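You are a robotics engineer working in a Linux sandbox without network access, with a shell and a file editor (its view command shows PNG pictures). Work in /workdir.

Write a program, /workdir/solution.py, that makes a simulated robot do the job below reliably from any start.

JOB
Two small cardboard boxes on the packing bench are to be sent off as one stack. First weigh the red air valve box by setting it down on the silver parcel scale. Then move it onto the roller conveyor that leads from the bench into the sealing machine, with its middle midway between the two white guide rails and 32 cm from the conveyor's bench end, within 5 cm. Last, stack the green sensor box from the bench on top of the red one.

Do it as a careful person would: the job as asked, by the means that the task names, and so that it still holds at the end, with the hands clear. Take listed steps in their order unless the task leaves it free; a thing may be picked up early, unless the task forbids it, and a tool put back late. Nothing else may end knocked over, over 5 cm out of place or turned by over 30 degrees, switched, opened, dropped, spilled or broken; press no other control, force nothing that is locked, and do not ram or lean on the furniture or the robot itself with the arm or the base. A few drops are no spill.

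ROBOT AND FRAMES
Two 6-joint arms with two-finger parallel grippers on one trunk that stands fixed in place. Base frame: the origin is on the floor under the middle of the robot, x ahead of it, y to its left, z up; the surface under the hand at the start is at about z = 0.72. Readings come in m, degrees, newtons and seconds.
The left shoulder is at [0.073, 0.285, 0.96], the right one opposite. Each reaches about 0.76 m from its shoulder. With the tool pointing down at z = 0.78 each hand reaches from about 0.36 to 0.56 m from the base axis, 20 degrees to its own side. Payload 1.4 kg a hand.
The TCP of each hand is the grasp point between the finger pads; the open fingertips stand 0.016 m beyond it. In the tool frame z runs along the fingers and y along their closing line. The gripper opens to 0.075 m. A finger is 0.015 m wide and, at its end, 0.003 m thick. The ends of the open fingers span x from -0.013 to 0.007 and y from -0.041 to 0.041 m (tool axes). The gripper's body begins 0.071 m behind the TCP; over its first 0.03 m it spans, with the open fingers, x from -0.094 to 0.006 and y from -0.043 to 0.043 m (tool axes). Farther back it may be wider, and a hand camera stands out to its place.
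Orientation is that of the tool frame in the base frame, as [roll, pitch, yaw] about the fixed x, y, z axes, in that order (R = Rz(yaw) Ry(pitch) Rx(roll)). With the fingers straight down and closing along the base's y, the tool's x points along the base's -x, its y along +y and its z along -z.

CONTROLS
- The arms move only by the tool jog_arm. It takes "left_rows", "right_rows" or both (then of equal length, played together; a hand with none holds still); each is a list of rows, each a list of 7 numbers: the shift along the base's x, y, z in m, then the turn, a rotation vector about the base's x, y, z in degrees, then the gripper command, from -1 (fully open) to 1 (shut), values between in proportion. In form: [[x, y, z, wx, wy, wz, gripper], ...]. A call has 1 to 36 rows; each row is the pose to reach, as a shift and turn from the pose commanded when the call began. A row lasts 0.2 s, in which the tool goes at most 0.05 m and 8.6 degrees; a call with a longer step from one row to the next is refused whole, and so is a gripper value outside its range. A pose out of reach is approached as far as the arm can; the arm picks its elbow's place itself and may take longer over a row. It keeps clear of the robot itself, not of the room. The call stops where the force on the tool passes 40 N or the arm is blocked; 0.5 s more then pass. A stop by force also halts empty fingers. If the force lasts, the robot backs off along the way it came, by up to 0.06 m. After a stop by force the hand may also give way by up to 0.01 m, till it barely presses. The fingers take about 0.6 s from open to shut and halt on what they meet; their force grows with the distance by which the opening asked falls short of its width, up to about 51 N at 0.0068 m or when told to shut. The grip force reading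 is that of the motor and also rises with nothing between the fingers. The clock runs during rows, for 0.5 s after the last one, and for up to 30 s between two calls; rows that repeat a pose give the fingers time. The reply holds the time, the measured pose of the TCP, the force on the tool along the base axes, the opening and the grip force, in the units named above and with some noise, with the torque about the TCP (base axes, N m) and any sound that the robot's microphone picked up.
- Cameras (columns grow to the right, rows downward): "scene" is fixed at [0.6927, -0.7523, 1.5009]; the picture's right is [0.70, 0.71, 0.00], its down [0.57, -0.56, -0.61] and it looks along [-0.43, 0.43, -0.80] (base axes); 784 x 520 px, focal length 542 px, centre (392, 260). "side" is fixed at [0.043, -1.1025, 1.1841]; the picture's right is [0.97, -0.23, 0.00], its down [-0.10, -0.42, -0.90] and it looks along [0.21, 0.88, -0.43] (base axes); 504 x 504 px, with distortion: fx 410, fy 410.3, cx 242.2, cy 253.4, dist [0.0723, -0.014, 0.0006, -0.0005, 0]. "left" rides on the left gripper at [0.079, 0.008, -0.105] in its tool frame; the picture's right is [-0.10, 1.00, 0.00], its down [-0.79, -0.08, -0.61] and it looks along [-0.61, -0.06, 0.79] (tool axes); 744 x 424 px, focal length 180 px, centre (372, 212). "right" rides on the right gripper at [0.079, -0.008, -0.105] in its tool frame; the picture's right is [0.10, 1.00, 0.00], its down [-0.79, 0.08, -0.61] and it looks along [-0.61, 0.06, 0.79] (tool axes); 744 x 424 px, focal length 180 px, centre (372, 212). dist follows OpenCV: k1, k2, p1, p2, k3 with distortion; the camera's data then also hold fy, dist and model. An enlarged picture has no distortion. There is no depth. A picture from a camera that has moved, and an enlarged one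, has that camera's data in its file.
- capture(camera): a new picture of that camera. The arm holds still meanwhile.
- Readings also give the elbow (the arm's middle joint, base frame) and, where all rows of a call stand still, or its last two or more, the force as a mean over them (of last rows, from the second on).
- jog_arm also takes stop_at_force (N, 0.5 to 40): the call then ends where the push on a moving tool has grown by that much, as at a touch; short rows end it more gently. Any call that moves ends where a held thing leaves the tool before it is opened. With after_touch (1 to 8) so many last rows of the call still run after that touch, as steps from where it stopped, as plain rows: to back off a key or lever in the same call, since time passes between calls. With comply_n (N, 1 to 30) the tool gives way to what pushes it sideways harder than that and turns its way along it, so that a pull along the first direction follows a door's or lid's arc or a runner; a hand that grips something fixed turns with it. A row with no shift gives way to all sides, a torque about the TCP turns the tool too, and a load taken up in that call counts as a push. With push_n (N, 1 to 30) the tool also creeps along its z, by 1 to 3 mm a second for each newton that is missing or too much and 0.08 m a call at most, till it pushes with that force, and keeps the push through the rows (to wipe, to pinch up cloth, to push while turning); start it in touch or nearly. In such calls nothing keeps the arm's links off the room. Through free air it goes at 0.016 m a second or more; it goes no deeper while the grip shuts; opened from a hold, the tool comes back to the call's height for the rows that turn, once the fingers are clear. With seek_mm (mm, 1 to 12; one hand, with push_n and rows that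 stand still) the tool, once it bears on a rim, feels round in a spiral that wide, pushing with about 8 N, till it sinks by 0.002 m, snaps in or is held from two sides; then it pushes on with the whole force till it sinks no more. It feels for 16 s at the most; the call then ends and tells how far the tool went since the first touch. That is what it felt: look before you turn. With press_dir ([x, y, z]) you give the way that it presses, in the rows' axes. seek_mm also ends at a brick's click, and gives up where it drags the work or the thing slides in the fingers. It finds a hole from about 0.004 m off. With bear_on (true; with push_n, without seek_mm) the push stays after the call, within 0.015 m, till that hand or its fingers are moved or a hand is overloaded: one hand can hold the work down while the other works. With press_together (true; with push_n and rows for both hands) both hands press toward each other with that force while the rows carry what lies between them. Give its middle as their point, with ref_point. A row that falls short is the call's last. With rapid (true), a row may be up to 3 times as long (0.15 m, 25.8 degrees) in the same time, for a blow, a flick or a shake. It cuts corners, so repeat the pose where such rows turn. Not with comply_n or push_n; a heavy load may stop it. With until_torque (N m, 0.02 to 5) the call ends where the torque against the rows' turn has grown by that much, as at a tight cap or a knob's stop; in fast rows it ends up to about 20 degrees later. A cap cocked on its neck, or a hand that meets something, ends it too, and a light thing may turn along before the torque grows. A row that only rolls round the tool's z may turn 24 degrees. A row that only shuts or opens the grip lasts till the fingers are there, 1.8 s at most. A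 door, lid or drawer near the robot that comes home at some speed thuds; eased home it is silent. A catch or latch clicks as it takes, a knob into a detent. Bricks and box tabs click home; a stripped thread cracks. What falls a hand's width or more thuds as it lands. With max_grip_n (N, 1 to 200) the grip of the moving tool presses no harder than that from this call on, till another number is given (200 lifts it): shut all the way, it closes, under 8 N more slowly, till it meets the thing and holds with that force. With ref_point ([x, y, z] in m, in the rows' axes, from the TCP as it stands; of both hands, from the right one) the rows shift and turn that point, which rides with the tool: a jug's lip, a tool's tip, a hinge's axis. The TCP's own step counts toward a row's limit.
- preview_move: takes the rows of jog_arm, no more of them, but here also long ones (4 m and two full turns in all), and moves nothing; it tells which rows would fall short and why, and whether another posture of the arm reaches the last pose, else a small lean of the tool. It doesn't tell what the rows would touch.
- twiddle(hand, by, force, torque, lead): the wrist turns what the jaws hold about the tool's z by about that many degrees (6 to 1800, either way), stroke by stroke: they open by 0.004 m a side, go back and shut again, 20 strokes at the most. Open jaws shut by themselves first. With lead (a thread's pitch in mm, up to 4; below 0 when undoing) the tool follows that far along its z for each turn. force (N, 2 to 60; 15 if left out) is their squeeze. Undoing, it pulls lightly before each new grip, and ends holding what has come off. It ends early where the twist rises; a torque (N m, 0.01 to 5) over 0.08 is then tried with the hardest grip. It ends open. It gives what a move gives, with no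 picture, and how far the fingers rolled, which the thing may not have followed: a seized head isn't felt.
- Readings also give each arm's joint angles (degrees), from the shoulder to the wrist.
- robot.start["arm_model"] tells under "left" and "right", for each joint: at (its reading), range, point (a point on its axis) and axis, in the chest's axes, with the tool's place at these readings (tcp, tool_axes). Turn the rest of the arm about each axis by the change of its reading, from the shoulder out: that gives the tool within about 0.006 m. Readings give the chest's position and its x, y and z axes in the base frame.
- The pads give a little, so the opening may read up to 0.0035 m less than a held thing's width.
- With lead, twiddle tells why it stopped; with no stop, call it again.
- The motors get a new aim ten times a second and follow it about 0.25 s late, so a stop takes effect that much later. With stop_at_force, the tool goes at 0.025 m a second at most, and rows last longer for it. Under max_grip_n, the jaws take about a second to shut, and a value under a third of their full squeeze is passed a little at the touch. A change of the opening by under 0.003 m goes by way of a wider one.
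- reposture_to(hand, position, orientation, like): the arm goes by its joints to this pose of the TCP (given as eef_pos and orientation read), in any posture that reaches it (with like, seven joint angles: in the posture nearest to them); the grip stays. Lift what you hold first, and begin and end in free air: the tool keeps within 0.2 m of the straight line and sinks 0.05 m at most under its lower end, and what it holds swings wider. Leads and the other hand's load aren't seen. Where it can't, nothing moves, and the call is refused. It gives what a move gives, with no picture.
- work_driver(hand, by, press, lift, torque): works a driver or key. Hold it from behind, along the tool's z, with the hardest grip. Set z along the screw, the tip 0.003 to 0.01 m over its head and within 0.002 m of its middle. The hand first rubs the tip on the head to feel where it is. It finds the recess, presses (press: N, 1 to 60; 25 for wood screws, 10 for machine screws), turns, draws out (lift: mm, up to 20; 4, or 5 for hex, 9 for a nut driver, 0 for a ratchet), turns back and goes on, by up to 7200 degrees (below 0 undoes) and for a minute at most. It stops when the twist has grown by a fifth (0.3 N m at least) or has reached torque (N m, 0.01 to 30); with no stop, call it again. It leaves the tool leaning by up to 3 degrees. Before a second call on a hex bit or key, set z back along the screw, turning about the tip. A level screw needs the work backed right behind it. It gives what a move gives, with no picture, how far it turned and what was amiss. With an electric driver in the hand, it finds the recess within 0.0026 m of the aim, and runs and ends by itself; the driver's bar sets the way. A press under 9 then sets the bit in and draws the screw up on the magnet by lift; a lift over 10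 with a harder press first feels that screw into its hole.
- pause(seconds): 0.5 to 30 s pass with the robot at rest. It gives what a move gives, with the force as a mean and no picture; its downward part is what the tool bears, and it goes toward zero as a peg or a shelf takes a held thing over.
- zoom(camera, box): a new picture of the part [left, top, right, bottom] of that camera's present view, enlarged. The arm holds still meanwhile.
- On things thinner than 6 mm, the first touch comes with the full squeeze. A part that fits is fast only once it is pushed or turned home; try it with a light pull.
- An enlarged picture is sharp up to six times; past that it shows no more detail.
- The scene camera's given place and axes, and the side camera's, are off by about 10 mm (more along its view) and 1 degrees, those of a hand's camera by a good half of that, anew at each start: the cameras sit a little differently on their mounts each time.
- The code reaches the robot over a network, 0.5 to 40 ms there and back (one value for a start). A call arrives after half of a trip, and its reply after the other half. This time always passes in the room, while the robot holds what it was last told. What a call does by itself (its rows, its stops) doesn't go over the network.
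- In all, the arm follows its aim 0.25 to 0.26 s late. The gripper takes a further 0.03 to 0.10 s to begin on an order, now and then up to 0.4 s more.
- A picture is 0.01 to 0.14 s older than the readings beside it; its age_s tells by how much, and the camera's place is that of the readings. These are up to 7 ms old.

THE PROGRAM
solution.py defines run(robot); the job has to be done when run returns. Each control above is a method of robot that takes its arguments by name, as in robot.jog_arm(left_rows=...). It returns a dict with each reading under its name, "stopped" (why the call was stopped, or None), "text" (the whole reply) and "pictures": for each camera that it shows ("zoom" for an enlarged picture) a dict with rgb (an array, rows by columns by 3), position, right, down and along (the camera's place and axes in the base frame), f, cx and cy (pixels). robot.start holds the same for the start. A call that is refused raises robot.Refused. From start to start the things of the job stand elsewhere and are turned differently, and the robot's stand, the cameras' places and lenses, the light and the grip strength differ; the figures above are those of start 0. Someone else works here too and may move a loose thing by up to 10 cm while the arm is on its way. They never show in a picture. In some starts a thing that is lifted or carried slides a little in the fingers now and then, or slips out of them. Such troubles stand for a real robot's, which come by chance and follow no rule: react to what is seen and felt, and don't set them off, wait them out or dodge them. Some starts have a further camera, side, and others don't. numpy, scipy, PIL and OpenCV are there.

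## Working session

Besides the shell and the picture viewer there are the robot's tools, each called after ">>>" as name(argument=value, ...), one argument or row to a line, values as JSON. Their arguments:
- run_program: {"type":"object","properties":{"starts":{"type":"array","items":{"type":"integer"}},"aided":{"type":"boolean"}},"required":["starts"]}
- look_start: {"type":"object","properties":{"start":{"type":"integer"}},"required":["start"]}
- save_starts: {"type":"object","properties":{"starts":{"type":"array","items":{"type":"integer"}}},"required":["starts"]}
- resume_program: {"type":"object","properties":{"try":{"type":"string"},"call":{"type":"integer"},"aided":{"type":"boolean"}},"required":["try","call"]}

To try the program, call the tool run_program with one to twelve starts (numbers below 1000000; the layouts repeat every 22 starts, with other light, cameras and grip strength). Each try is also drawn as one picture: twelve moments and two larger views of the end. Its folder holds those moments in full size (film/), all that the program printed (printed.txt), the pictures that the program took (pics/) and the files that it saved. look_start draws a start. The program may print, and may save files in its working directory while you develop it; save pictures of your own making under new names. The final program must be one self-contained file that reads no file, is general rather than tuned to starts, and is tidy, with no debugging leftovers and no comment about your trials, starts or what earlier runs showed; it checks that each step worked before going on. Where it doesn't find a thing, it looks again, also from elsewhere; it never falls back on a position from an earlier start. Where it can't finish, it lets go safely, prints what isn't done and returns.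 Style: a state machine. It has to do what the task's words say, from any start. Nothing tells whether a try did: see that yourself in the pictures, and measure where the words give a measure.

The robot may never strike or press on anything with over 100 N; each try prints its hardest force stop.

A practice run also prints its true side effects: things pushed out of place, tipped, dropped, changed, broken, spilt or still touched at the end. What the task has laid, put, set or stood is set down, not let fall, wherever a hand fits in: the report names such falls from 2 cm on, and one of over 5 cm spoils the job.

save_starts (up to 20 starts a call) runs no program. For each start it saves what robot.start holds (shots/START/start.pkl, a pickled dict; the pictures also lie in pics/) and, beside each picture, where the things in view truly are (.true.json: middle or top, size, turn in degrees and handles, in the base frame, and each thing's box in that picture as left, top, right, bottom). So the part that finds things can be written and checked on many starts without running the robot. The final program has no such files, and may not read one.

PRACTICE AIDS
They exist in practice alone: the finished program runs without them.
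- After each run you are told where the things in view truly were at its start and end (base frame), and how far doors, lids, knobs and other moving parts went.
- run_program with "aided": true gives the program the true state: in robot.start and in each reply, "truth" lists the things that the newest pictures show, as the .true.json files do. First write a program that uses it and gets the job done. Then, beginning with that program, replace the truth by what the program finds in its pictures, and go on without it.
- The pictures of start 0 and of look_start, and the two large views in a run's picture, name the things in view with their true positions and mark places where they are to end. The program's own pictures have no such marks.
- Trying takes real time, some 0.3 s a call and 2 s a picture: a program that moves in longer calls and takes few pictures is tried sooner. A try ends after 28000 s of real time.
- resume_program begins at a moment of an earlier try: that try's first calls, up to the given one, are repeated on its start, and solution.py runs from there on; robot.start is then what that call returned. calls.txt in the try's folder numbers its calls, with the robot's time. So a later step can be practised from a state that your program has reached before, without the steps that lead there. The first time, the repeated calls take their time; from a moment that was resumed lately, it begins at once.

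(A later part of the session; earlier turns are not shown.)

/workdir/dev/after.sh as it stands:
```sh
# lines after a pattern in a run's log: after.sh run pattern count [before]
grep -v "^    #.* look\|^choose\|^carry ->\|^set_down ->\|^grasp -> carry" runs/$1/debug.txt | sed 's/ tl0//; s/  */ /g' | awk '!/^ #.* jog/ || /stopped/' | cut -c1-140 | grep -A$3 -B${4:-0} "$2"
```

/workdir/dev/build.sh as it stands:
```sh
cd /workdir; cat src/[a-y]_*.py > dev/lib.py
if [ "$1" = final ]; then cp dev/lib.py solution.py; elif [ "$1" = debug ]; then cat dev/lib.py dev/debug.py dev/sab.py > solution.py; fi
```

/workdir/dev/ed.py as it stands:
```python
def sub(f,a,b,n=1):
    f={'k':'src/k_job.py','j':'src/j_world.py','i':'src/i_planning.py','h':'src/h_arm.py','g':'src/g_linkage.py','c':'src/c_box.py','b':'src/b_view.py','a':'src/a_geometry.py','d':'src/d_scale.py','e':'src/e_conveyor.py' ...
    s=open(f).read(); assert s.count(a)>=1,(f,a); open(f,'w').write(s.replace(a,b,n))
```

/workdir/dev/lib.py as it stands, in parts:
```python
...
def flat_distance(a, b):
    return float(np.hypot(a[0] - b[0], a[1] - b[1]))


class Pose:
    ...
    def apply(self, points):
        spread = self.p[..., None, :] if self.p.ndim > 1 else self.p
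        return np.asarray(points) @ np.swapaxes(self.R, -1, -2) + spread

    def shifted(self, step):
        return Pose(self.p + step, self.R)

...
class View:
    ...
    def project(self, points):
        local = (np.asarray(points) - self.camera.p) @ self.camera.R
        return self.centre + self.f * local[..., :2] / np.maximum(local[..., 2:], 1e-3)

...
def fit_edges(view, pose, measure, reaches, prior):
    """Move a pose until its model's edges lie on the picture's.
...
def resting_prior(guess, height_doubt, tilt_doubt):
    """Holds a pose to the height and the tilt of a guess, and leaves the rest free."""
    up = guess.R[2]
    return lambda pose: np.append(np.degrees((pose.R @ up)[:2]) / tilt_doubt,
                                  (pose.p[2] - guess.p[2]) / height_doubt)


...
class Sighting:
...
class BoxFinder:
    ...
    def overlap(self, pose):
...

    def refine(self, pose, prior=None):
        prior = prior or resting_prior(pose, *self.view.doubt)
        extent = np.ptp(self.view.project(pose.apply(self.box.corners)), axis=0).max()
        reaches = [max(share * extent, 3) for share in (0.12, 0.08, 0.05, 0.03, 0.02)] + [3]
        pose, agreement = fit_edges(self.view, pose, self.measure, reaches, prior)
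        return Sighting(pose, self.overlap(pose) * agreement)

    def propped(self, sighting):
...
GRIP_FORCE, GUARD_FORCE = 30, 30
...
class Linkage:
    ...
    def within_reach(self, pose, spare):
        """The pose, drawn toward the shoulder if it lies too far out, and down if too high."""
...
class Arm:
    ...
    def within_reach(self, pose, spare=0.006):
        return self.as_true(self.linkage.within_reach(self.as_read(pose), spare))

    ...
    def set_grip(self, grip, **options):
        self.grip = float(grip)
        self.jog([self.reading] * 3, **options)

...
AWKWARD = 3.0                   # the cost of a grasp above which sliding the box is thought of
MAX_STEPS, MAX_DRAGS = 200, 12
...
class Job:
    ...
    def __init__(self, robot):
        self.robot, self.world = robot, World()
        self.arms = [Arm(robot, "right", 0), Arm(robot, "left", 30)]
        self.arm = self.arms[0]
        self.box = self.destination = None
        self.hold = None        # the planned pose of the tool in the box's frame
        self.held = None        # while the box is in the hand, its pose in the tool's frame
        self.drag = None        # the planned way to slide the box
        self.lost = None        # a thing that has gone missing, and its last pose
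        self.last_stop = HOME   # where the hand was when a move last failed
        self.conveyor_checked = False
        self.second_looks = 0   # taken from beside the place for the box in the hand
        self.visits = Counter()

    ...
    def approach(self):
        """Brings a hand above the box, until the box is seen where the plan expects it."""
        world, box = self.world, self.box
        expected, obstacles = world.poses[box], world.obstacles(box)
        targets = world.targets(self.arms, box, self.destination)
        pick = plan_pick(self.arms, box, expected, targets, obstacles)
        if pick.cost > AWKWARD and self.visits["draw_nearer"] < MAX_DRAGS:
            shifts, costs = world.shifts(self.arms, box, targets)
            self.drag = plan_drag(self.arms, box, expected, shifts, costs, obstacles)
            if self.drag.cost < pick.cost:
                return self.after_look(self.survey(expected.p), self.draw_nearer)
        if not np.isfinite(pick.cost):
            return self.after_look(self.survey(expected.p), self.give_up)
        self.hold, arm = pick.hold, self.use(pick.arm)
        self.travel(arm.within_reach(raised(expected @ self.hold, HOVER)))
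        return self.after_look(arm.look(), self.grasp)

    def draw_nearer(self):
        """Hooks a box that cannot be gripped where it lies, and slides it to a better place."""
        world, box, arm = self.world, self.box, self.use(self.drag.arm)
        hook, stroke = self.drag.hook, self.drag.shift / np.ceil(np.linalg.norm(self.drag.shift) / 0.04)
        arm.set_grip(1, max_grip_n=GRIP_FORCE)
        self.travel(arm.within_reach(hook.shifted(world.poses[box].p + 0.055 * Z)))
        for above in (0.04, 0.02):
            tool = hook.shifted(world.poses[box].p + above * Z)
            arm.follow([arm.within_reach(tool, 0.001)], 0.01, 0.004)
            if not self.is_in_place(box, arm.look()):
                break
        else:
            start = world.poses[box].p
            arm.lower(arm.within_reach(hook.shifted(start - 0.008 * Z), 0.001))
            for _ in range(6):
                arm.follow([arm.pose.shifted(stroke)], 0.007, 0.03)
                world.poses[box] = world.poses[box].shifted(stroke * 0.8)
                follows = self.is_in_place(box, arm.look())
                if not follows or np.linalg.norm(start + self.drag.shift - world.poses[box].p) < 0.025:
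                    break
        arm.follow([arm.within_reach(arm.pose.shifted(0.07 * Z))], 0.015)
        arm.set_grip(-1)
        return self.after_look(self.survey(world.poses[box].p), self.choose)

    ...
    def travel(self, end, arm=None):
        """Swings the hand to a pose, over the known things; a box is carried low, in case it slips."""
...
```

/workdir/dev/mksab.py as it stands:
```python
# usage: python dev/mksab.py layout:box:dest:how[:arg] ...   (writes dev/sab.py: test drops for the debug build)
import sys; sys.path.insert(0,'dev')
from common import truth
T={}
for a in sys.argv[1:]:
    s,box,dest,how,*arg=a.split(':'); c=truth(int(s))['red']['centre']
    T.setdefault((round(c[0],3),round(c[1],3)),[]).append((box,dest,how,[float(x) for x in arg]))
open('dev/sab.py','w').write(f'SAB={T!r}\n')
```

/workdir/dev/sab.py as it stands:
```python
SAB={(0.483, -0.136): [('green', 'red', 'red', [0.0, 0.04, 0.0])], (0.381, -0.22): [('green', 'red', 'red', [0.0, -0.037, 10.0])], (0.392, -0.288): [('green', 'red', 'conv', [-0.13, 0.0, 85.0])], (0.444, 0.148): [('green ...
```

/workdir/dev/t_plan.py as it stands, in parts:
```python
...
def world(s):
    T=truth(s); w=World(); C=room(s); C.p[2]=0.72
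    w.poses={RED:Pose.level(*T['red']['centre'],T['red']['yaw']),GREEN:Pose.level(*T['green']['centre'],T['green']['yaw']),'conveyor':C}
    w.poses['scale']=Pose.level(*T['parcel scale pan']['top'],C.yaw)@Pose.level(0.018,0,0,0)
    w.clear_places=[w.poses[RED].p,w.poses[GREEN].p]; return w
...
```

```bash
cd /workdir; sh dev/after.sh 026_start11 SABOTAGE 100 | sed 's/ tilt.*//; s/sight True green//' | cut -c1-125
```

```text
SABOTAGE ('green', 'red', 'red', [0.0, -0.037, 10.0])
recover -> look_again 
look_again -> choose red b [ 20.5 -563. 745. ] y0 l0 err[-11.5 -21. 0. ] 1.3 green [ 24.6 -632.1 747.5] y1 l90u[-0. 1. -0.] e
  [ 24.1 -634.9 747.5] y2 l90u[-0. 1. 0.] err[-12.9 -11.9 0.5] 2.2 tl90 q [43.7 82. ]
approach -> draw_nearer drag 6.1 [100. 2.6 0. ] [-57.4 -1.5 24.8] [ 1.5 35. 180. ]
  [ 19.9 -633.9 756.3] y2 l99u[ 0. 1. -0.2] err[-17.1 -10.9 9.3] 1.9 tl90 q [66.4 71.1]
  [ 18.4 -636. 755.8] y1 l97u[-0. 1. -0.1] err[-18.6 -13. 8.8] 1.1 tl90 q [79.1 79.1]
 sight False green [ 45.1 -635.3 755.8] y1 l97u[-0. 1. -0.1] err[-14.9 -12.3 7.8] 2.1 tl90 q [12.9 58.4]
  [ 53.3 -633.5 745.8] y2 l91u[-0.3 1. -0. ] err[-14.7 -10.5 -1.2] 2.1 tl90 q [68.3 93.6]
draw_nearer -> choose 
  [ 55.4 -633.5 746.1] y2 l90u[-0.3 1. -0. ] err[-12.6 -10.5 -0.9] 1.9 tl90 q [94.6 94.6]
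approach -> draw_nearer drag 6.0 [60. 2.2 0. ] [-51.1 -2.2 29.3] [ 2.1 35. 180. ]
  [ 50.1 -636.7 750.5] y2 l95u[-0.3 1. -0.1] err[-17.9 -13.7 3.5] 1.7 tl90 q [69.9 73.7]
  [ 50.4 -634.8 754.8] y2 l100u[-0.2 1. -0.2] err[-17.6 -11.8 7.8] 2.4 tl90 q [71.9 71.9]
 sight False green [ 74.4 -633.9 754.8] y2 l100u[-0.2 1. -0.2] err[ 2.4 -9.9 6.8] 2.4 tl90 q [18.8 21.3]
  [ 58.2 -630.7 750. ] y14 l96u[-0.2 1. -0.1] err[-15.8 -7.7 2. ] 14.5 tl90 q [68.4 72.2]
draw_nearer -> choose 
  [ 58.4 -632.1 746. ] y2 l91u[-0.5 0.9 -0. ] err[-15.6 -9.1 -2. ] 3.1 tl90 q [67.5 89.7]
approach -> choose 
  [ 58.8 -632.9 745.6] y2 l91u[-0.5 0.9 -0. ] err[-15.2 -9.9 -2.4] 3.0 tl90 q [89.2 89.2]
approach -> draw_nearer drag 6.0 [60. 2.1 0. ] [-48. -2.3 31.4] [ 2.1 35. 180. ]
  [ 58.2 -633.4 753.5] y3 l97u[-0.5 0.9 -0.1] err[-15.8 -10.4 5.5] 4.2 tl90 q [86.2 86.2]
  [ 57.8 -635.3 753.4] y3 l96u[-0.4 0.9 -0.1] err[-16.2 -12.3 5.4] 4.4 tl90 q [79.6 79.6]
 sight False green [ 81.8 -634.4 753.4] y3 l96u[-0.4 0.9 -0.1] err[ 2.8 -11.4 4.4] 3.4 tl90 q [21. 40.]
  [ 63. -632.6 747.3] y6 l93u[-0.6 0.8 -0. ] err[-14. -9.6 -0.7] 5.6 tl90 q [86.4 89.9]
draw_nearer -> choose 
  [ 62.9 -632.5 746.9] y4 l92u[-0.6 0.8 -0. ] err[-14.1 -9.5 -1.1] 4.3 tl90 q [88.5 88.5]
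approach -> draw_nearer drag 6.0 [59.7 5.9 0. ] [-47.3 -6.2 31.8] [ 5.6 35. 180. ]
  [ 61.4 -634. 754.6] y5 l97u[-0.5 0.8 -0.1] err[-15.6 -11. 6.6] 5.2 tl90 q [90.2 90.2]
  [ 60.7 -635.4 754.4] y5 l97u[-0.5 0.8 -0.1] err[-16.3 -12.4 6.4] 5.4 tl90 q [86.3 86.3]
  [ 57.5 -637.4 763.6] y7 l97u[-0.6 0.8 -0.1] err[-22.5 -14.4 13.6] 7.0 tl90 q [57.4 60.8]
  [ 61.8 -629.7 749.9] y5 l92u[-0.5 0.8 -0. ] err[-14.2 -7.7 1.9] 4.6 tl90 q [86.7 87.2]
draw_nearer -> choose 
  [ 63.5 -631.1 746.7] y4 l91u[-0.5 0.8 -0. ] err[-12.5 -9.1 -1.3] 4.1 tl90 q [86.6 87. ]
approach -> draw_nearer drag 6.0 [59.8 4.8 0. ] [-47.5 -4.9 31.8] [ 4.6 35. 180. ]
  [ 60.6 -633.3 753.6] y5 l96u[-0.5 0.9 -0.1] err[-15.4 -11.3 5.6] 5.1 tl90 q [91.4 93. ]
  [ 60.1 -634.8 754. ] y5 l97u[-0.5 0.9 -0.1] err[-15.9 -12.8 6. ] 5.2 tl90 q [79.2 79.2]
 sight False green [ 84. -632.9 754. ] y5 l97u[-0.5 0.9 -0.1] err[ 5. -10.9 5. ] 5.2 tl90 q [28.1 41.1]
  [ 65.1 -631. 747.5] y6 l93u[-0.6 0.8 -0. ] err[-12.9 -10. -1.5] 6.3 tl90 q [87.7 89.6]
draw_nearer -> choose 
  [ 63.8 -630.9 747.3] y5 l92u[-0.6 0.8 -0. ] err[-14.2 -9.9 -1.7] 4.8 tl90 q [85.1 85.2]
approach -> draw_nearer drag 6.0 [59.6 6.5 0. ] [-47.7 -6.9 31.8] [ 6.3 35. 180. ]
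  [ 63.4 -632.5 754.5] y6 l96u[-0.6 0.8 -0.1] err[-14.6 -11.5 5.5] 5.9 tl90 q [94.3 94.3]
  [ 62.5 -634.1 754.8] y6 l97u[-0.6 0.8 -0.1] err[-15.5 -13.1 5.8] 6.0 tl90 q [84.9 84.9]
  [ 59. -635.7 765.6] y7 l98u[-0.7 0.7 -0.1] err[-23. -14.7 14.6] 7.4 tl90 q [56.4 56.4]
  [ 61.7 -629.6 747.9] y4 l91u[-0.5 0.8 -0. ] err[-14.3 -9.6 -0.1] 4.1 tl90 q [75.6 85.6]
draw_nearer -> choose 
  [ 64. -630. 746.9] y5 l91u[-0.5 0.8 -0. ] err[-12. -10. -1.1] 4.7 tl90 q [78.4 80.1]
approach -> draw_nearer drag 6.0 [59.8 4.2 0. ] [-47.5 -4.2 31.8] [ 4.1 35. 180. ]
  [ 61.3 -631.8 753.5] y5 l97u[-0.5 0.8 -0.1] err[-14.7 -11.8 5.5] 5.1 tl90 q [87.2 88. ]
  [ 58.9 -633.3 754.4] y5 l97u[-0.5 0.8 -0.1] err[-17.1 -13.3 6.4] 5.0 tl90 q [78.7 78.8]
 sight False green [ 82.8 -631.6 754.4] y5 l97u[-0.5 0.8 -0.1] err[ 3.8 -11.6 4.4] 5.0 tl90 q [44.6 44.7]
  [ 62.3 -629.6 747.2] y5 l92u[-0.5 0.8 -0. ] err[-13.7 -9.6 -0.8] 4.6 tl90 q [85. 86.6]
draw_nearer -> choose 
  [ 61.3 -629.3 746.9] y4 l92u[-0.5 0.8 -0. ] err[-14.7 -9.3 -1.1] 4.2 tl90 q [82.5 82.6]
approach -> draw_nearer drag 6.0 [59.8 4.8 0. ] [-47.5 -5. 31.7] [ 4.6 35. 180. ]
  [ 60.4 -631.1 754. ] y5 l96u[-0.5 0.9 -0.1] err[-15.6 -11.1 6. ] 4.9 tl90 q [84.3 84.8]
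  [ 58.8 -632.6 753.9] y5 l97u[-0.5 0.9 -0.1] err[-17.2 -12.6 5.9] 5.0 tl90 q [81.4 81.4]
 sight False green [ 82.7 -630.7 753.9] y5 l97u[-0.5 0.9 -0.1] err[ 2.7 -10.7 3.9] 5.0 tl90 q [29. 38.8]
  [ 61.7 -628.7 747.6] y4 l92u[-0.5 0.8 -0. ] err[-14.3 -9.7 -0.4] 4.3 tl90 q [76.8 78.8]
draw_nearer -> choose 
  [ 61.4 -628. 747.1] y4 l92u[-0.5 0.8 -0. ] err[-14.6 -9. -0.9] 4.0 tl90 q [74.8 76.3]
approach -> draw_nearer drag 6.0 [59.8 4.5 0. ] [-47.5 -4.9 31.7] [ 4.3 35. 180. ]
  [ 60.4 -629.9 753.8] y5 l96u[-0.5 0.8 -0.1] err[-15.6 -10.9 5.8] 4.8 tl90 q [87.1 87.1]
  [ 59.5 -631.9 754.1] y5 l96u[-0.5 0.9 -0.1] err[-16.5 -12.9 6.1] 4.6 tl90 q [77.9 78. ]
  [ 67.3 -631. 754.7] y5 l97u[-0.7 0.7 -0.1] err[-11.7 -12. 5.7] 5.1 tl90 q [28.5 80.3]
  [ 73.2 -628. 754.9] y8 l99u[-0.7 0.7 -0.2] err[-9.8 -9. 2.9] 7.9 tl90 q [69.3 69.3]
  [ 79.1 -625.2 754.7] y10 l99u[-0.8 0.6 -0.1] err[-8.9 -6.2 -0.3] 10.2 tl90 q [28.4 65.9]
  [-258.1 -745. 761.5] y14 l90u[ 0. -1. 0.] err[-357.1 -126. 1.5] 13.6 tl90 q [59.5 65. ]
 sight False green [-258.1 -745. 761.5] y14 l90u[ 0. -1. 0.] err[-307.1 -126. 13.5] 13.6 tl90 q [0. 0.]
draw_nearer -> look_again 
look_again -> search red b [ 20.5 -563. 745. ] y0 l0 err[-11.5 -21. 0. ] 1.3 none scale [ 426. -508. 740.] y1 l0 err[ 0. -8. 
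 find green box scene 0.97
search -> choose red b [ 20.5 -563. 745. ] y0 l0 err[-11.5 -21. 0. ] 1.3 green [ 42. -604. 747.5] y2 l90u[-0. 1. 0.] err[-7. 
  [ 34.7 -628.4 751.5] y-14 l94u[ 0.2 1. -0.1] err[-14.3 -9.4 3.5] -13.6 tl90 q [ 3. 53.8]
approach -> choose 
  [ 31.2 -632. 747.9] y179 l89u[-0.5 -0.9 0. ] err[-17.8 -13. -0.1] -0.6 tl90 q [53.4 74.1]
approach -> choose 
  [ 30.5 -633.1 748.4] y179 l89u[-0.5 -0.9 0. ] err[-18.5 -14.1 0.4] -0.5 tl90 q [75.8 76. ]
approach -> draw_nearer drag 6.2 [100. -1. 0.] [-73. 1. 12.3] [ -0.6 35. 180. ]
  [ 31.2 -632.7 753.9] y179 l94u[-0.5 -0.9 -0.1] err[-17.8 -13.7 5.9] -0.6 tl90 q [85.5 85.5]
  [ 39.2 -637.3 747.8] y5 l89u[ 0.7 -0.8 0. ] err[ -9.8 -18.3 -0.2] 5.0 tl90 q [60.8 76.1]
  [ 32.1 -633. 749. ] y-180 l90u[-0.5 -0.9 -0. ] err[-16.9 -14. 1. ] 0.3 tl90 q [16.5 83.5]
draw_nearer -> choose 
  [ 30.3 -634. 748.5] y180 l89u[-0.5 -0.9 0. ] err[-18.7 -15. 0.5] -0.1 tl90 q [80.6 80.7]
approach -> draw_nearer drag 6.2 [100. 0.5 0. ] [-73.1 -0.4 12.2] [ 0.3 35. 180. ]
  [ 29.5 -633.1 754.2] y179 l94u[-0.5 -0.9 -0.1] err[-19.5 -14.1 6.2] -0.8 tl90 q [85. 85.]
  [ 20.7 -643.3 747. ] y-176 l37 err[-28.3 -24.3 -1. ] 4.1 tl90 q [61.6 76.1]
  [ 31.2 -632.4 748.6] y-180 l90u[-0.5 -0.9 -0. ] err[-17.8 -13.4 0.6] 0.0 tl90 q [30. 85.4]
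draw_nearer -> choose 
  [ 31.7 -634.7 748.5] y-179 l90u[-0.5 -0.9 0. ] err[-17.3 -15.7 0.5] 0.5 tl90 q [81. 82.3]
approach -> draw_nearer drag 6.2 [100. 0.1 0. ] [-73.4 -0.2 12. ] [ 0. 35. 180.]
  [ 29.8 -633.1 754.5] y179 l94u[-0.5 -0.9 -0.1] err[-19.2 -14.1 6.5] -0.8 tl90 q [90.3 90.3]
  [ 21. -642.8 747.8] y-176 l37 err[-28. -23.8 -0.2] 4.3 tl90 q [59.1 78.3]
  [ 30.8 -632.6 749.1] y180 l90u[-0.5 -0.9 -0. ] err[-18.2 -13.6 1.1] -0.1 tl90 q [26.3 82.4]
draw_nearer -> choose 
  [ 28.4 -630.8 754.8] y-180 l93u[-0.4 -0.9 -0.1] err[-20.6 -11.8 6.8] 0.3 tl90 q [95.8 95.8]
approach -> grasp hold [-18. -16.5 0. ] [-40. 90. 0.]
  [ 29.9 -634.2 753.7] y-180 l94u[-0.5 -0.9 -0.1] err[-19.1 -15.2 5.7] 0.1 tl90 q [97.5 97.5]
  [ 29.3 -636.8 748.4] y179 l93u[-0.5 -0.8 -0.1] err[-19.7 -17.8 0.4] -0.7 tl90 q [94. 94.]
 held [-3. -0.6 27.5] [ 84.3 35.5 -35.7] q [94.5 94.5]
```

```bash
cd /workdir; python - <<'E'
import sys; sys.path.insert(0,'dev')
from ed import sub
sub('k','''        if pick.cost > AWKWARD and self.visits["draw_nearer"] < MAX_DRAGS:
''','''        if pick.cost > AWKWARD and len(self.dragged_from) < MAX_DRAGS:
''')
sub('k','''            if self.drag.cost < pick.cost:
''','''            in_vain = sum(flat_distance(place, expected.p) < 0.025 for place in self.dragged_from)
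            if self.drag.cost + 1.5 * in_vain < pick.cost:
''')
sub('k','''        self.drag = None        # the planned way to slide the box
''','''        self.drag = None        # the planned way to slide the box
        self.dragged_from = []  # the places from which that has been begun
''')
sub('k','''        arm.set_grip(1, max_grip_n=GRIP_FORCE)
        self.travel(arm.within_reach(hook.shifted(''','''        self.dragged_from.append(world.poses[box].p)
        arm.set_grip(1, max_grip_n=GRIP_FORCE)
        self.travel(arm.within_reach(hook.shifted(''')
sub('c','''    def refine(self, pose, prior=None):
        prior = prior or resting_prior(pose, *self.view.doubt)
        extent = np.ptp(self.view.project(pose.apply(self.box.corners)), axis=0).max()
        reaches = [max(share * extent, 3) for share in (0.12, 0.08, 0.05, 0.03, 0.02)] + [3]
        pose, agreement = fit_edges(self.view, pose, self.measure, reaches, prior)
        return Sighting(pose, self.overlap(pose) * agreement)
''','''    def refine(self, guess, prior=None):
        prior = prior or resting_prior(guess, *self.view.doubt)
        extent = np.ptp(self.view.project(guess.apply(self.box.corners)), axis=0).max()
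        reaches = [max(share * extent, 3) for share in (0.12, 0.08, 0.05, 0.03, 0.02)] + [3]
        pose, agreement = fit_edges(self.view, guess, self.measure, reaches, prior)
        if flat_distance(pose.p, guess.p) > self.box.size[0]:
            return Sighting(guess, 0.0)
        return Sighting(pose, self.overlap(pose) * agreement)
''')
E
python dev/mksab.py; sh dev/build.sh debug; cat dev/sab.py; python -c "
import sys; sys.path.insert(0,'dev'); import lib"; python -c "print([(s,s%22) for s in (1050,1051,1053,1054,1056,1058,1059,1061,1065,1068,1070,1071)])"
```

```text
SAB={}
[(1050, 16), (1051, 17), (1053, 19), (1054, 20), (1056, 0), (1058, 2), (1059, 3), (1061, 5), (1065, 9), (1068, 12), (1070, 14), (1071, 15)]
```

>>> run_program(
  starts=[1050,1051,1053,1054,1056,1058,1059,1061,1065,1068,1070,1071],
)

```text
start 1050: the program ran to its end; ended at 242 s after 172 calls; force stops 0; side effects: none; picture: runs/027_start1050/film.png
truly, at the start (base frame, m): parts pack middle [0.433, 0.168, 0.747], turned -45.0 degrees; parcel scale pan top [0.622, -0.014, 0.74], turned 135.0 degrees; infeed conveyor top [0.362, -0.326, 0.72], turned 135.0 degrees; parts pack middle [0.503, 0.233, 0.742], turned 74.0 degrees; third infeed roller middle [0.497, -0.235, 0.698], turned to 0.0 degrees (shut 0.0, open 360.0); fourth infeed roller middle [0.454, -0.279, 0.698], turned to 0.0 degrees (shut 0.0, open 360.0); second infeed roller middle [0.541, -0.192, 0.698], turned to 0.0 degrees (shut 0.0, open 360.0); fifth infeed roller middle [0.41, -0.322, 0.698], turned to 0.0 degrees (shut 0.0, open 360.0); first infeed roller middle [0.584, -0.148, 0.698], turned to 0.0 degrees (shut 0.0, open 360.0); sixth infeed roller middle [0.367, -0.366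, 0.698], turned to 0.0 degrees (shut 0.0, open 360.0); parcel scale middle [0.635, -0.001, 0.731], turned 135.0 degrees; seventh infeed roller middle [0.323, -0.409, 0.698], turned to 0.0 degrees (shut 0.0, open 360.0); parcel scale tare button middle [0.657, 0.098, 0.741], slid to -0.0 (shut 0.0, open 0.002); eighth infeed roller middle [0.28, -0.453, 0.698], turned to 0.0 degrees (shut 0.0, open 360.0)
truly, at the end (base frame, m): parts pack middle [0.362, -0.311, 0.745], turned 46.0 degrees; parcel scale pan top [0.622, -0.014, 0.74], turned 135.0 degrees; infeed conveyor top [0.362, -0.326, 0.72], turned 135.0 degrees; parts pack middle [0.362, -0.312, 0.79], turned 45.0 degrees; measuring jug middle [0.192, 0.521, 0.794], turned 148.0 degrees; sixth infeed roller middle [0.367, -0.366, 0.698], turned to -0.0 degrees (shut 0.0, open 360.0); seventh infeed roller middle [0.323, -0.409, 0.698], turned to 0.0 degrees (shut 0.0, open 360.0); fifth infeed roller middle [0.41, -0.322, 0.698], turned to -0.0 degrees (shut 0.0, open 360.0); eighth infeed roller middle [0.28, -0.453, 0.698], turned to 0.0 degrees (shut 0.0, open 360.0); fourth infeed roller middle [0.454, -0.279, 0.698], turned to 0.0 degrees (shut 0.0, open 360.0); ninth infeed roller middle [0.236, -0.496, 0.698], turned to 0.0 degrees (shut 0.0, open 360.0); third infeed roller middle [0.497, -0.235, 0.698], turned to 0.0 degrees (shut 0.0, open 360.0); flap kicker middle [0.082, -0.593, 1.141], turned to -0.0 degrees (shut 0.0, open 92.0); plain side flap of box a-twelve middle [0.626, 0.52, 1.025], turned to -5.0 degrees (shut 90.0, open -10.0); tenth infeed roller middle [0.193, -0.54, 0.698], turned to 0.0 degrees (shut 0.0, open 360.0); second infeed roller middle [0.541, -0.192, 0.698], turned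 to 0.0 degrees (shut 0.0, open 360.0)
truly, parts that move: third infeed roller turns from 0 (shut) to 360 (open) degrees: 0 at the start, 0 to 0 on the way, 0 at the end; fourth infeed roller turns from 0 (shut) to 360 (open) degrees: 0 at the start, 0 to 0 on the way, 0 at the end; second infeed roller turns from 0 (shut) to 360 (open) degrees: 0 at the start, 0 to 0 on the way, 0 at the end; fifth infeed roller turns from 0 (shut) to 360 (open) degrees: 0 at the start, 0 to 0 on the way, -0 at the end; first infeed roller turns from 0 (shut) to 360 (open) degrees: 0 at the start, 0 to 0 on the way, 0 at the end; sixth infeed roller turns from 0 (shut) to 360 (open) degrees: 0 at the start, 0 to 0 on the way, -0 at the end; seventh infeed roller turns from 0 (shut) to 360 (open) degrees: 0 at the start, 0 to 0 on the way, 0 at the end; parcel scale tare button slides from 0 (shut) to 2 (open) mm: -0 at the start, -0 to -0 on the way, -0 at the end
The red box is weighed.
Done: the red box is weighed and lies on the conveyor, with the green box on top.

start 1051: the program ran to its end; ended at 108 s after 84 calls; force stops 1, the hardest at 40 N; side effects: none; picture: runs/027_start1051/film.png
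truly, at the start (base frame, m): parts pack middle [0.498, -0.182, 0.747], turned -75.0 degrees; parcel scale pan top [0.529, -0.45, 0.74], turned 90.0 degrees; infeed conveyor top [0.125, -0.487, 0.72], turned 90.0 degrees; parts pack middle [0.612, -0.213, 0.742], turned 23.0 degrees; second infeed roller middle [0.347, -0.518, 0.698], turned to 0.0 degrees (shut 0.0, open 360.0); third infeed roller middle [0.285, -0.518, 0.698], turned to 0.0 degrees (shut 0.0, open 360.0); first infeed roller middle [0.408, -0.518, 0.698], turned to 0.0 degrees (shut 0.0, open 360.0); parcel scale middle [0.547, -0.45, 0.731], turned 90.0 degrees; fourth infeed roller middle [0.224, -0.518, 0.698], turned to 0.0 degrees (shut 0.0, open 360.0); fifth infeed roller middle [0.162, -0.518, 0.698], turned to 0.0 degrees (shut 0.0, open 360.0); parcel scale tare button middle [0.633, -0.395, 0.741], slid to -0.0 (shut 0.0, open 0.002); sixth infeed roller middle [0.101, -0.518, 0.698], turned to 0.0 degrees (shut 0.0, open 360.0); measuring jug middle [0.55, 0.23, 0.794], turned 70.0 degrees; seventh infeed roller middle [0.039, -0.518, 0.698], turned to 0.0 degrees (shut 0.0, open 360.0)
truly, at the end (base frame, m): parts pack middle [0.13, -0.505, 0.745], turned 179.0 degrees; parcel scale pan top [0.529, -0.45, 0.74], turned 90.0 degrees; infeed conveyor top [0.125, -0.487, 0.72], turned 90.0 degrees; parts pack middle [0.129, -0.503, 0.79], turned -1.0 degrees; third infeed roller middle [0.285, -0.518, 0.698], turned to 0.0 degrees (shut 0.0, open 360.0); fourth infeed roller middle [0.224, -0.518, 0.698], turned to 0.0 degrees (shut 0.0, open 360.0); second infeed roller middle [0.347, -0.518, 0.698], turned to 0.0 degrees (shut 0.0, open 360.0); fifth infeed roller middle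 [0.162, -0.518, 0.698], turned to -0.0 degrees (shut 0.0, open 360.0); first infeed roller middle [0.408, -0.518, 0.698], turned to 0.0 degrees (shut 0.0, open 360.0); measuring jug middle [0.55, 0.23, 0.794], turned 70.0 degrees; parcel scale middle [0.547, -0.45, 0.731], turned 90.0 degrees; sixth infeed roller middle [0.101, -0.518, 0.698], turned to 0.0 degrees (shut 0.0, open 360.0); pen pot middle [0.53, 0.64, 0.771], turned 90.0 degrees; seventh infeed roller middle [0.039, -0.518, 0.698], turned to 0.0 degrees (shut 0.0, open 360.0); parcel scale tare button middle [0.633, -0.395, 0.741], slid to -0.0 (shut 0.0, open 0.002)
truly, parts that move: second infeed roller turns from 0 (shut) to 360 (open) degrees: 0 at the start, 0 to 0 on the way, 0 at the end; third infeed roller turns from 0 (shut) to 360 (open) degrees: 0 at the start, 0 to 0 on the way, 0 at the end; first infeed roller turns from 0 (shut) to 360 (open) degrees: 0 at the start, 0 to 0 on the way, 0 at the end; fourth infeed roller turns from 0 (shut) to 360 (open) degrees: 0 at the start, 0 to 0 on the way, 0 at the end; fifth infeed roller turns from 0 (shut) to 360 (open) degrees: 0 at the start, 0 to 0 on the way, -0 at the end; parcel scale tare button slides from 0 (shut) to 2 (open) mm: -0 at the start, -0 to -0 on the way, -0 at the end; sixth infeed roller turns from 0 (shut) to 360 (open) degrees: 0 at the start, 0 to 0 on the way, 0 at the end; seventh infeed roller turns from 0 (shut) to 360 (open) degrees: 0 at the start, 0 to 0 on the way, 0 at the end
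The red box is weighed.
Done: the red box is weighed and lies on the conveyor, with the green box on top.

start 1053: the program ran to its end; ended at 138 s after 103 calls; force stops 0; side effects: none; picture: runs/027_start1053/film.png
truly, at the start (base frame, m): parts pack middle [0.429, -0.418, 0.747], turned 27.0 degrees; parcel scale pan top [0.515, -0.65, 0.74], turned 90.0 degrees; infeed conveyor top [0.025, -0.686, 0.72], turned 90.0 degrees; parts pack middle [0.57, -0.306, 0.742], turned -54.0 degrees; measuring jug middle [0.45, 0.03, 0.794], turned 70.0 degrees; parcel scale middle [0.533, -0.65, 0.731], turned 90.0 degrees; parcel scale tare button middle [0.619, -0.595, 0.741], slid to -0.0 (shut 0.0, open 0.002); first infeed roller middle [0.308, -0.718, 0.698], turned to 0.0 degrees (shut 0.0, open 360.0); second infeed roller middle [0.247, -0.718, 0.698], turned to 0.0 degrees (shut 0.0, open 360.0); third infeed roller middle [0.185, -0.718, 0.698], turned to 0.0 degrees (shut 0.0, open 360.0)
truly, at the end (base frame, m): parts pack middle [0.032, -0.685, 0.745], turned -180.0 degrees; parcel scale pan top [0.515, -0.65, 0.74], turned 90.0 degrees; infeed conveyor top [0.025, -0.686, 0.72], turned 90.0 degrees; parts pack middle [0.033, -0.683, 0.79], turned 180.0 degrees; pen pot middle [0.43, 0.44, 0.771], turned 90.0 degrees; spray bottle trigger middle [0.596, 0.407, 0.947], turned to -0.0 degrees (shut 0.0, open 20.0); spray bottle middle [0.63, 0.42, 0.857], turned 20.0 degrees; measuring jug middle [0.45, 0.03, 0.794], turned 70.0 degrees
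truly, parts that move: parcel scale tare button slides from 0 (shut) to 2 (open) mm: -0 at the start, -0 to -0 on the way, -0 at the end; first infeed roller turns from 0 (shut) to 360 (open) degrees: 0 at the start, 0 to 0 on the way, 0 at the end; second infeed roller turns from 0 (shut) to 360 (open) degrees: 0 at the start, 0 to 0 on the way, 0 at the end; third infeed roller turns from 0 (shut) to 360 (open) degrees: 0 at the start, 0 to 0 on the way, 0 at the end; spray bottle trigger turns from 0 (shut) to 20 (open) degrees: -0 at the start, -0 to -0 on the way, -0 at the end; fourth infeed roller turns from 0 (shut) to 360 (open) degrees: 0 at the start, 0 to 0 on the way, 0 at the end; fifth infeed roller turns from 0 (shut) to 360 (open) degrees: 0 at the start, 0 to 0 on the way, 0 at the end; sixth infeed roller turns from 0 (shut) to 360 (open) degrees: 0 at the start, 0 to 0 on the way, 0 at the end
The red box is weighed.
set_down: stopped in row 8 (right hand): the held thing left the tool; the commanded pose is now the measured one
The red box has left the hand.
Done: the red box is weighed and lies on the conveyor, with the green box on top.

start 1054: the program ran to its end; ended at 242 s after 169 calls; force stops 0; side effects: none; picture: runs/027_start1054/film.png
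truly, at the start (base frame, m): parts pack middle [0.338, 0.275, 0.747], turned -169.0 degrees; parcel scale pan top [0.568, 0.312, 0.74], turned 180.0 degrees; infeed conveyor top [0.536, -0.125, 0.72], turned 180.0 degrees; parts pack middle [0.299, 0.377, 0.742], turned -1.0 degrees; plain side flap of box a-twelve middle [0.125, 0.66, 1.025], turned to -5.0 degrees (shut 90.0, open -10.0); parcel scale tare button middle [0.513, 0.416, 0.741], slid to -0.0 (shut 0.0, open 0.002); parcel scale middle [0.568, 0.33, 0.731], turned 180.0 degrees; sealed parcel middle [0.53, 0.6, 0.772], turned -177.0 degrees; third infeed roller middle [0.568, 0.035, 0.698], turned to 0.0 degrees (shut 0.0, open 360.0); fourth infeed roller middle [0.568, -0.027, 0.698], turned to 0.0 degrees (shut 0.0, open 360.0); second infeed roller middle [0.568, 0.096, 0.698], turned to 0.0 degrees (shut 0.0, open 360.0); fifth infeed roller middle [0.568, -0.088, 0.698], turned to 0.0 degrees (shut 0.0, open 360.0); first infeed roller middle [0.568, 0.158, 0.698], turned to 0.0 degrees (shut 0.0, open 360.0); sixth infeed roller middle [0.568, -0.15, 0.698], turned to 0.0 degrees (shut 0.0, open 360.0); seventh infeed roller middle [0.568, -0.211, 0.698], turned to 0.0 degrees (shut 0.0, open 360.0); far end flap of box a-twelve middle [0.363, 0.823, 1.023], turned to -3.0 degrees (shut 90.0, open -10.0)
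truly, at the end (base frame, m): parts pack middle [0.538, -0.127, 0.745], turned -70.0 degrees; parcel scale pan top [0.568, 0.312, 0.74], turned 180.0 degrees; infeed conveyor top [0.536, -0.125, 0.72], turned 180.0 degrees; parts pack middle [0.539, -0.129, 0.79], turned -71.0 degrees; plain side flap of box a-twelve middle [0.125, 0.66, 1.025], turned to -5.0 degrees (shut 90.0, open -10.0); flap kicker middle [0.527, -0.512, 1.141], turned to -0.0 degrees (shut 0.0, open 92.0); parcel scale tare button middle [0.513, 0.416, 0.741], slid to -0.0 (shut 0.0, open 0.002); near end flap of the unmarked box middle [0.536, -0.607, 0.949], turned to 86.7 degrees (shut 90.0, open -10.0); sealed parcel middle [0.53, 0.6, 0.772], turned -177.0 degrees; eighth infeed roller middle [0.568, -0.272, 0.698], turned to 0.0 degrees (shut 0.0, open 360.0); ninth infeed roller middle [0.568, -0.334, 0.698], turned to 0.0 degrees (shut 0.0, open 360.0); seventh infeed roller middle [0.568, -0.211, 0.698], turned to 0.0 degrees (shut 0.0, open 360.0); parcel scale middle [0.568, 0.33, 0.731], turned 180.0 degrees; tenth infeed roller middle [0.568, -0.395, 0.698], turned to 0.0 degrees (shut 0.0, open 360.0); far end flap of box a-twelve middle [0.363, 0.823, 1.023], turned to -3.0 degrees (shut 90.0, open -10.0); sixth infeed roller middle [0.568, -0.15, 0.698], turned to 0.3 degrees (shut 0.0, open 360.0)
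truly, parts that move: plain side flap of box a-twelve turns from 90 (shut) to -10 (open) degrees: -5 at the start, -5 to -5 on the way, -5 at the end; parcel scale tare button slides from 0 (shut) to 2 (open) mm: -0 at the start, -0 to -0 on the way, -0 at the end; third infeed roller turns from 0 (shut) to 360 (open) degrees: 0 at the start, 0 to 0 on the way, 0 at the end; fourth infeed roller turns from 0 (shut) to 360 (open) degrees: 0 at the start, 0 to 0 on the way, 0 at the end; second infeed roller turns from 0 (shut) to 360 (open) degrees: 0 at the start, 0 to 2 on the way, 2 at the end; fifth infeed roller turns from 0 (shut) to 360 (open) degrees: 0 at the start, 0 to 0 on the way, 0 at the end; first infeed roller turns from 0 (shut) to 360 (open) degrees: 0 at the start, 0 to 0 on the way, 0 at the end; sixth infeed roller turns from 0 (shut) to 360 (open) degrees: 0 at the start, 0 to 0.3 on the way, 0.3 at the end
The red box is weighed.
regrip: stopped in row 1 (left hand): the held thing left the tool; the commanded pose is now the measured one
The red box has left the hand.
set_down: stopped in row 8 (left hand): the held thing left the tool; the commanded pose is now the measured one
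The red box has left the hand.
set_down: stopped in row 9 (left hand): the held thing left the tool; the commanded pose is now the measured one
The red box has left the hand.
Done: the red box is weighed and lies on the conveyor, with the green box on top.

start 1056: the program ran to its end; ended at 110 s after 79 calls; force stops 1, the hardest at 40 N; side effects: none; picture: runs/027_start1056/film.png
truly, at the start (base frame, m): parts pack middle [0.392, -0.288, 0.747], turned 16.0 degrees; parcel scale pan top [0.462, -0.533, 0.74], turned 90.0 degrees; infeed conveyor top [0.025, -0.537, 0.72], turned 90.0 degrees; parts pack middle [0.614, -0.358, 0.742], turned -100.0 degrees; measuring jug middle [0.45, 0.18, 0.794], turned 70.0 degrees; parcel scale middle [0.48, -0.533, 0.731], turned 90.0 degrees; first infeed roller middle [0.308, -0.568, 0.698], turned to 0.0 degrees (shut 0.0, open 360.0); second infeed roller middle [0.247, -0.568, 0.698], turned to 0.0 degrees (shut 0.0, open 360.0); parcel scale tare button middle [0.566, -0.478, 0.741], slid to -0.0 (shut 0.0, open 0.002); third infeed roller middle [0.185, -0.568, 0.698], turned to 0.0 degrees (shut 0.0, open 360.0); fourth infeed roller middle [0.124, -0.568, 0.698], turned to 0.0 degrees (shut 0.0, open 360.0); fifth infeed roller middle [0.062, -0.568, 0.698], turned to 0.0 degrees (shut 0.0, open 360.0)
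truly, at the end (base frame, m): parts pack middle [0.031, -0.54, 0.745], turned 0.0 degrees; parcel scale pan top [0.462, -0.533, 0.74], turned 90.0 degrees; infeed conveyor top [0.025, -0.537, 0.72], turned 90.0 degrees; parts pack middle [0.033, -0.537, 0.79], turned 178.0 degrees; pen pot middle [0.43, 0.59, 0.771], turned 90.0 degrees; measuring jug middle [0.45, 0.18, 0.794], turned 70.0 degrees; spray bottle trigger middle [0.596, 0.557, 0.947], turned to -0.0 degrees (shut 0.0, open 20.0); second infeed roller middle [0.247, -0.568, 0.698], turned to 0.0 degrees (shut 0.0, open 360.0); first infeed roller middle [0.308, -0.568, 0.698], turned to 0.0 degrees (shut 0.0, open 360.0); parcel scale middle [0.48, -0.533, 0.731], turned 90.0 degrees; third infeed roller middle [0.185, -0.568, 0.698], turned to 0.0 degrees (shut 0.0, open 360.0); parcel scale tare button middle [0.566, -0.478, 0.741], slid to -0.0 (shut 0.0, open 0.002); fourth infeed roller middle [0.124, -0.568, 0.698], turned to 0.0 degrees (shut 0.0, open 360.0); spray bottle middle [0.63, 0.57, 0.857], turned 20.0 degrees
truly, parts that move: first infeed roller turns from 0 (shut) to 360 (open) degrees: 0 at the start, 0 to 0 on the way, 0 at the end; second infeed roller turns from 0 (shut) to 360 (open) degrees: 0 at the start, 0 to 0 on the way, 0 at the end; parcel scale tare button slides from 0 (shut) to 2 (open) mm: -0 at the start, -0 to -0 on the way, -0 at the end; third infeed roller turns from 0 (shut) to 360 (open) degrees: 0 at the start, 0 to 0 on the way, 0 at the end; fourth infeed roller turns from 0 (shut) to 360 (open) degrees: 0 at the start, 0 to 0 on the way, 0 at the end; fifth infeed roller turns from 0 (shut) to 360 (open) degrees: 0 at the start, 0 to 0 on the way, 0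 at the end; spray bottle trigger turns from 0 (shut) to 20 (open) degrees: -0 at the start, -0 to -0 on the way, -0 at the end; sixth infeed roller turns from 0 (shut) to 360 (open) degrees: 0 at the start, 0 to 0 on the way, 0 at the end
The red box is weighed.
Done: the red box is weighed and lies on the conveyor, with the green box on top.

start 1058: the program ran to its end; ended at 219 s after 161 calls; force stops 0; side effects: none; picture: runs/027_start1058/film.png
truly, at the start (base frame, m): parts pack middle [0.564, -0.245, 0.747], turned 109.0 degrees; parcel scale pan top [0.549, -0.5, 0.74], turned 90.0 degrees; infeed conveyor top [0.075, -0.537, 0.72], turned 90.0 degrees; parts pack middle [0.726, -0.233, 0.742], turned 56.0 degrees; first infeed roller middle [0.358, -0.568, 0.698], turned to 0.0 degrees (shut 0.0, open 360.0); second infeed roller middle [0.297, -0.568, 0.698], turned to 0.0 degrees (shut 0.0, open 360.0); third infeed roller middle [0.235, -0.568, 0.698], turned to 0.0 degrees (shut 0.0, open 360.0); measuring jug middle [0.5, 0.18, 0.794], turned 70.0 degrees; parcel scale middle [0.567, -0.5, 0.731], turned 90.0 degrees; fourth infeed roller middle [0.174, -0.568, 0.698], turned to 0.0 degrees (shut 0.0, open 360.0); fifth infeed roller middle [0.112, -0.568, 0.698], turned to 0.0 degrees (shut 0.0, open 360.0); parcel scale tare button middle [0.653, -0.445, 0.741], slid to -0.0 (shut 0.0, open 0.002); sixth infeed roller middle [0.051, -0.568, 0.698], turned to 0.0 degrees (shut 0.0, open 360.0); seventh infeed roller middle [-0.011, -0.568, 0.698], turned to 0.0 degrees (shut 0.0, open 360.0)
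truly, at the end (base frame, m): parts pack middle [0.08, -0.537, 0.745], turned 180.0 degrees; parcel scale pan top [0.549, -0.5, 0.74], turned 90.0 degrees; parts pack middle [0.077, -0.537, 0.79], turned -1.0 degrees; pen pot middle [0.48, 0.59, 0.771], turned 90.0 degrees; measuring jug middle [0.5, 0.18, 0.794], turned 70.0 degrees; second infeed roller middle [0.297, -0.568, 0.698], turned to 0.0 degrees (shut 0.0, open 360.0); third infeed roller middle [0.235, -0.568, 0.698], turned to 0.0 degrees (shut 0.0, open 360.0); first infeed roller middle [0.358, -0.568, 0.698], turned to 0.0 degrees (shut 0.0, open 360.0); fourth infeed roller middle [0.174, -0.568, 0.698], turned to 0.0 degrees (shut 0.0, open 360.0); spray bottle trigger middle [0.646, 0.557, 0.947], turned to -0.0 degrees (shut 0.0, open 20.0); fifth infeed roller middle [0.112, -0.568, 0.698], turned to -0.2 degrees (shut 0.0, open 360.0); parcel scale middle [0.567, -0.5, 0.731], turned 90.0 degrees
truly, parts that move: first infeed roller turns from 0 (shut) to 360 (open) degrees: 0 at the start, 0 to 0 on the way, 0 at the end; second infeed roller turns from 0 (shut) to 360 (open) degrees: 0 at the start, 0 to 0 on the way, 0 at the end; third infeed roller turns from 0 (shut) to 360 (open) degrees: 0 at the start, 0 to 0 on the way, 0 at the end; fourth infeed roller turns from 0 (shut) to 360 (open) degrees: 0 at the start, 0 to 0 on the way, 0 at the end; fifth infeed roller turns from 0 (shut) to 360 (open) degrees: 0 at the start, -0.2 to 0 on the way, -0.2 at the end; parcel scale tare button slides from 0 (shut) to 2 (open) mm: -0 at the start, -0 to -0 on the way, -0 at the end; sixth infeed roller turns from 0 (shut) to 360 (open) degrees: 0 at the start, 0 to 0 on the way, -0 at the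 end; seventh infeed roller turns from 0 (shut) to 360 (open) degrees: 0 at the start, 0 to 0 on the way, 0 at the end
The red box is weighed.
Done: the red box is weighed and lies on the conveyor, with the green box on top.

start 1059: the program ran to its end; ended at 182 s after 144 calls; force stops 0; side effects: none; picture: runs/027_start1059/film.png
truly, at the start (base frame, m): parts pack middle [0.444, 0.148, 0.747], turned -39.0 degrees; parcel scale pan top [0.599, 0.054, 0.74], turned 135.0 degrees; infeed conveyor top [0.362, -0.326, 0.72], turned 135.0 degrees; parts pack middle [0.535, 0.346, 0.742], turned -147.0 degrees; third infeed roller middle [0.497, -0.235, 0.698], turned to 0.0 degrees (shut 0.0, open 360.0); fourth infeed roller middle [0.454, -0.279, 0.698], turned to 0.0 degrees (shut 0.0, open 360.0); second infeed roller middle [0.541, -0.192, 0.698], turned to 0.0 degrees (shut 0.0, open 360.0); fifth infeed roller middle [0.41, -0.322, 0.698], turned to 0.0 degrees (shut 0.0, open 360.0); first infeed roller middle [0.584, -0.148, 0.698], turned to 0.0 degrees (shut 0.0, open 360.0); sixth infeed roller middle [0.367, -0.366, 0.698], turned to 0.0 degrees (shut 0.0, open 360.0); measuring jug middle [0.192, 0.521, 0.794], turned 148.0 degrees; parcel scale middle [0.612, 0.067, 0.731], turned 135.0 degrees; seventh infeed roller middle [0.323, -0.409, 0.698], turned to 0.0 degrees (shut 0.0, open 360.0); parcel scale tare button middle [0.634, 0.167, 0.741], slid to -0.0 (shut 0.0, open 0.002); plain side flap of box a-twelve middle [0.626, 0.52, 1.025], turned to -5.0 degrees (shut 90.0, open -10.0); eighth infeed roller middle [0.28, -0.453, 0.698], turned to 0.0 degrees (shut 0.0, open 360.0)
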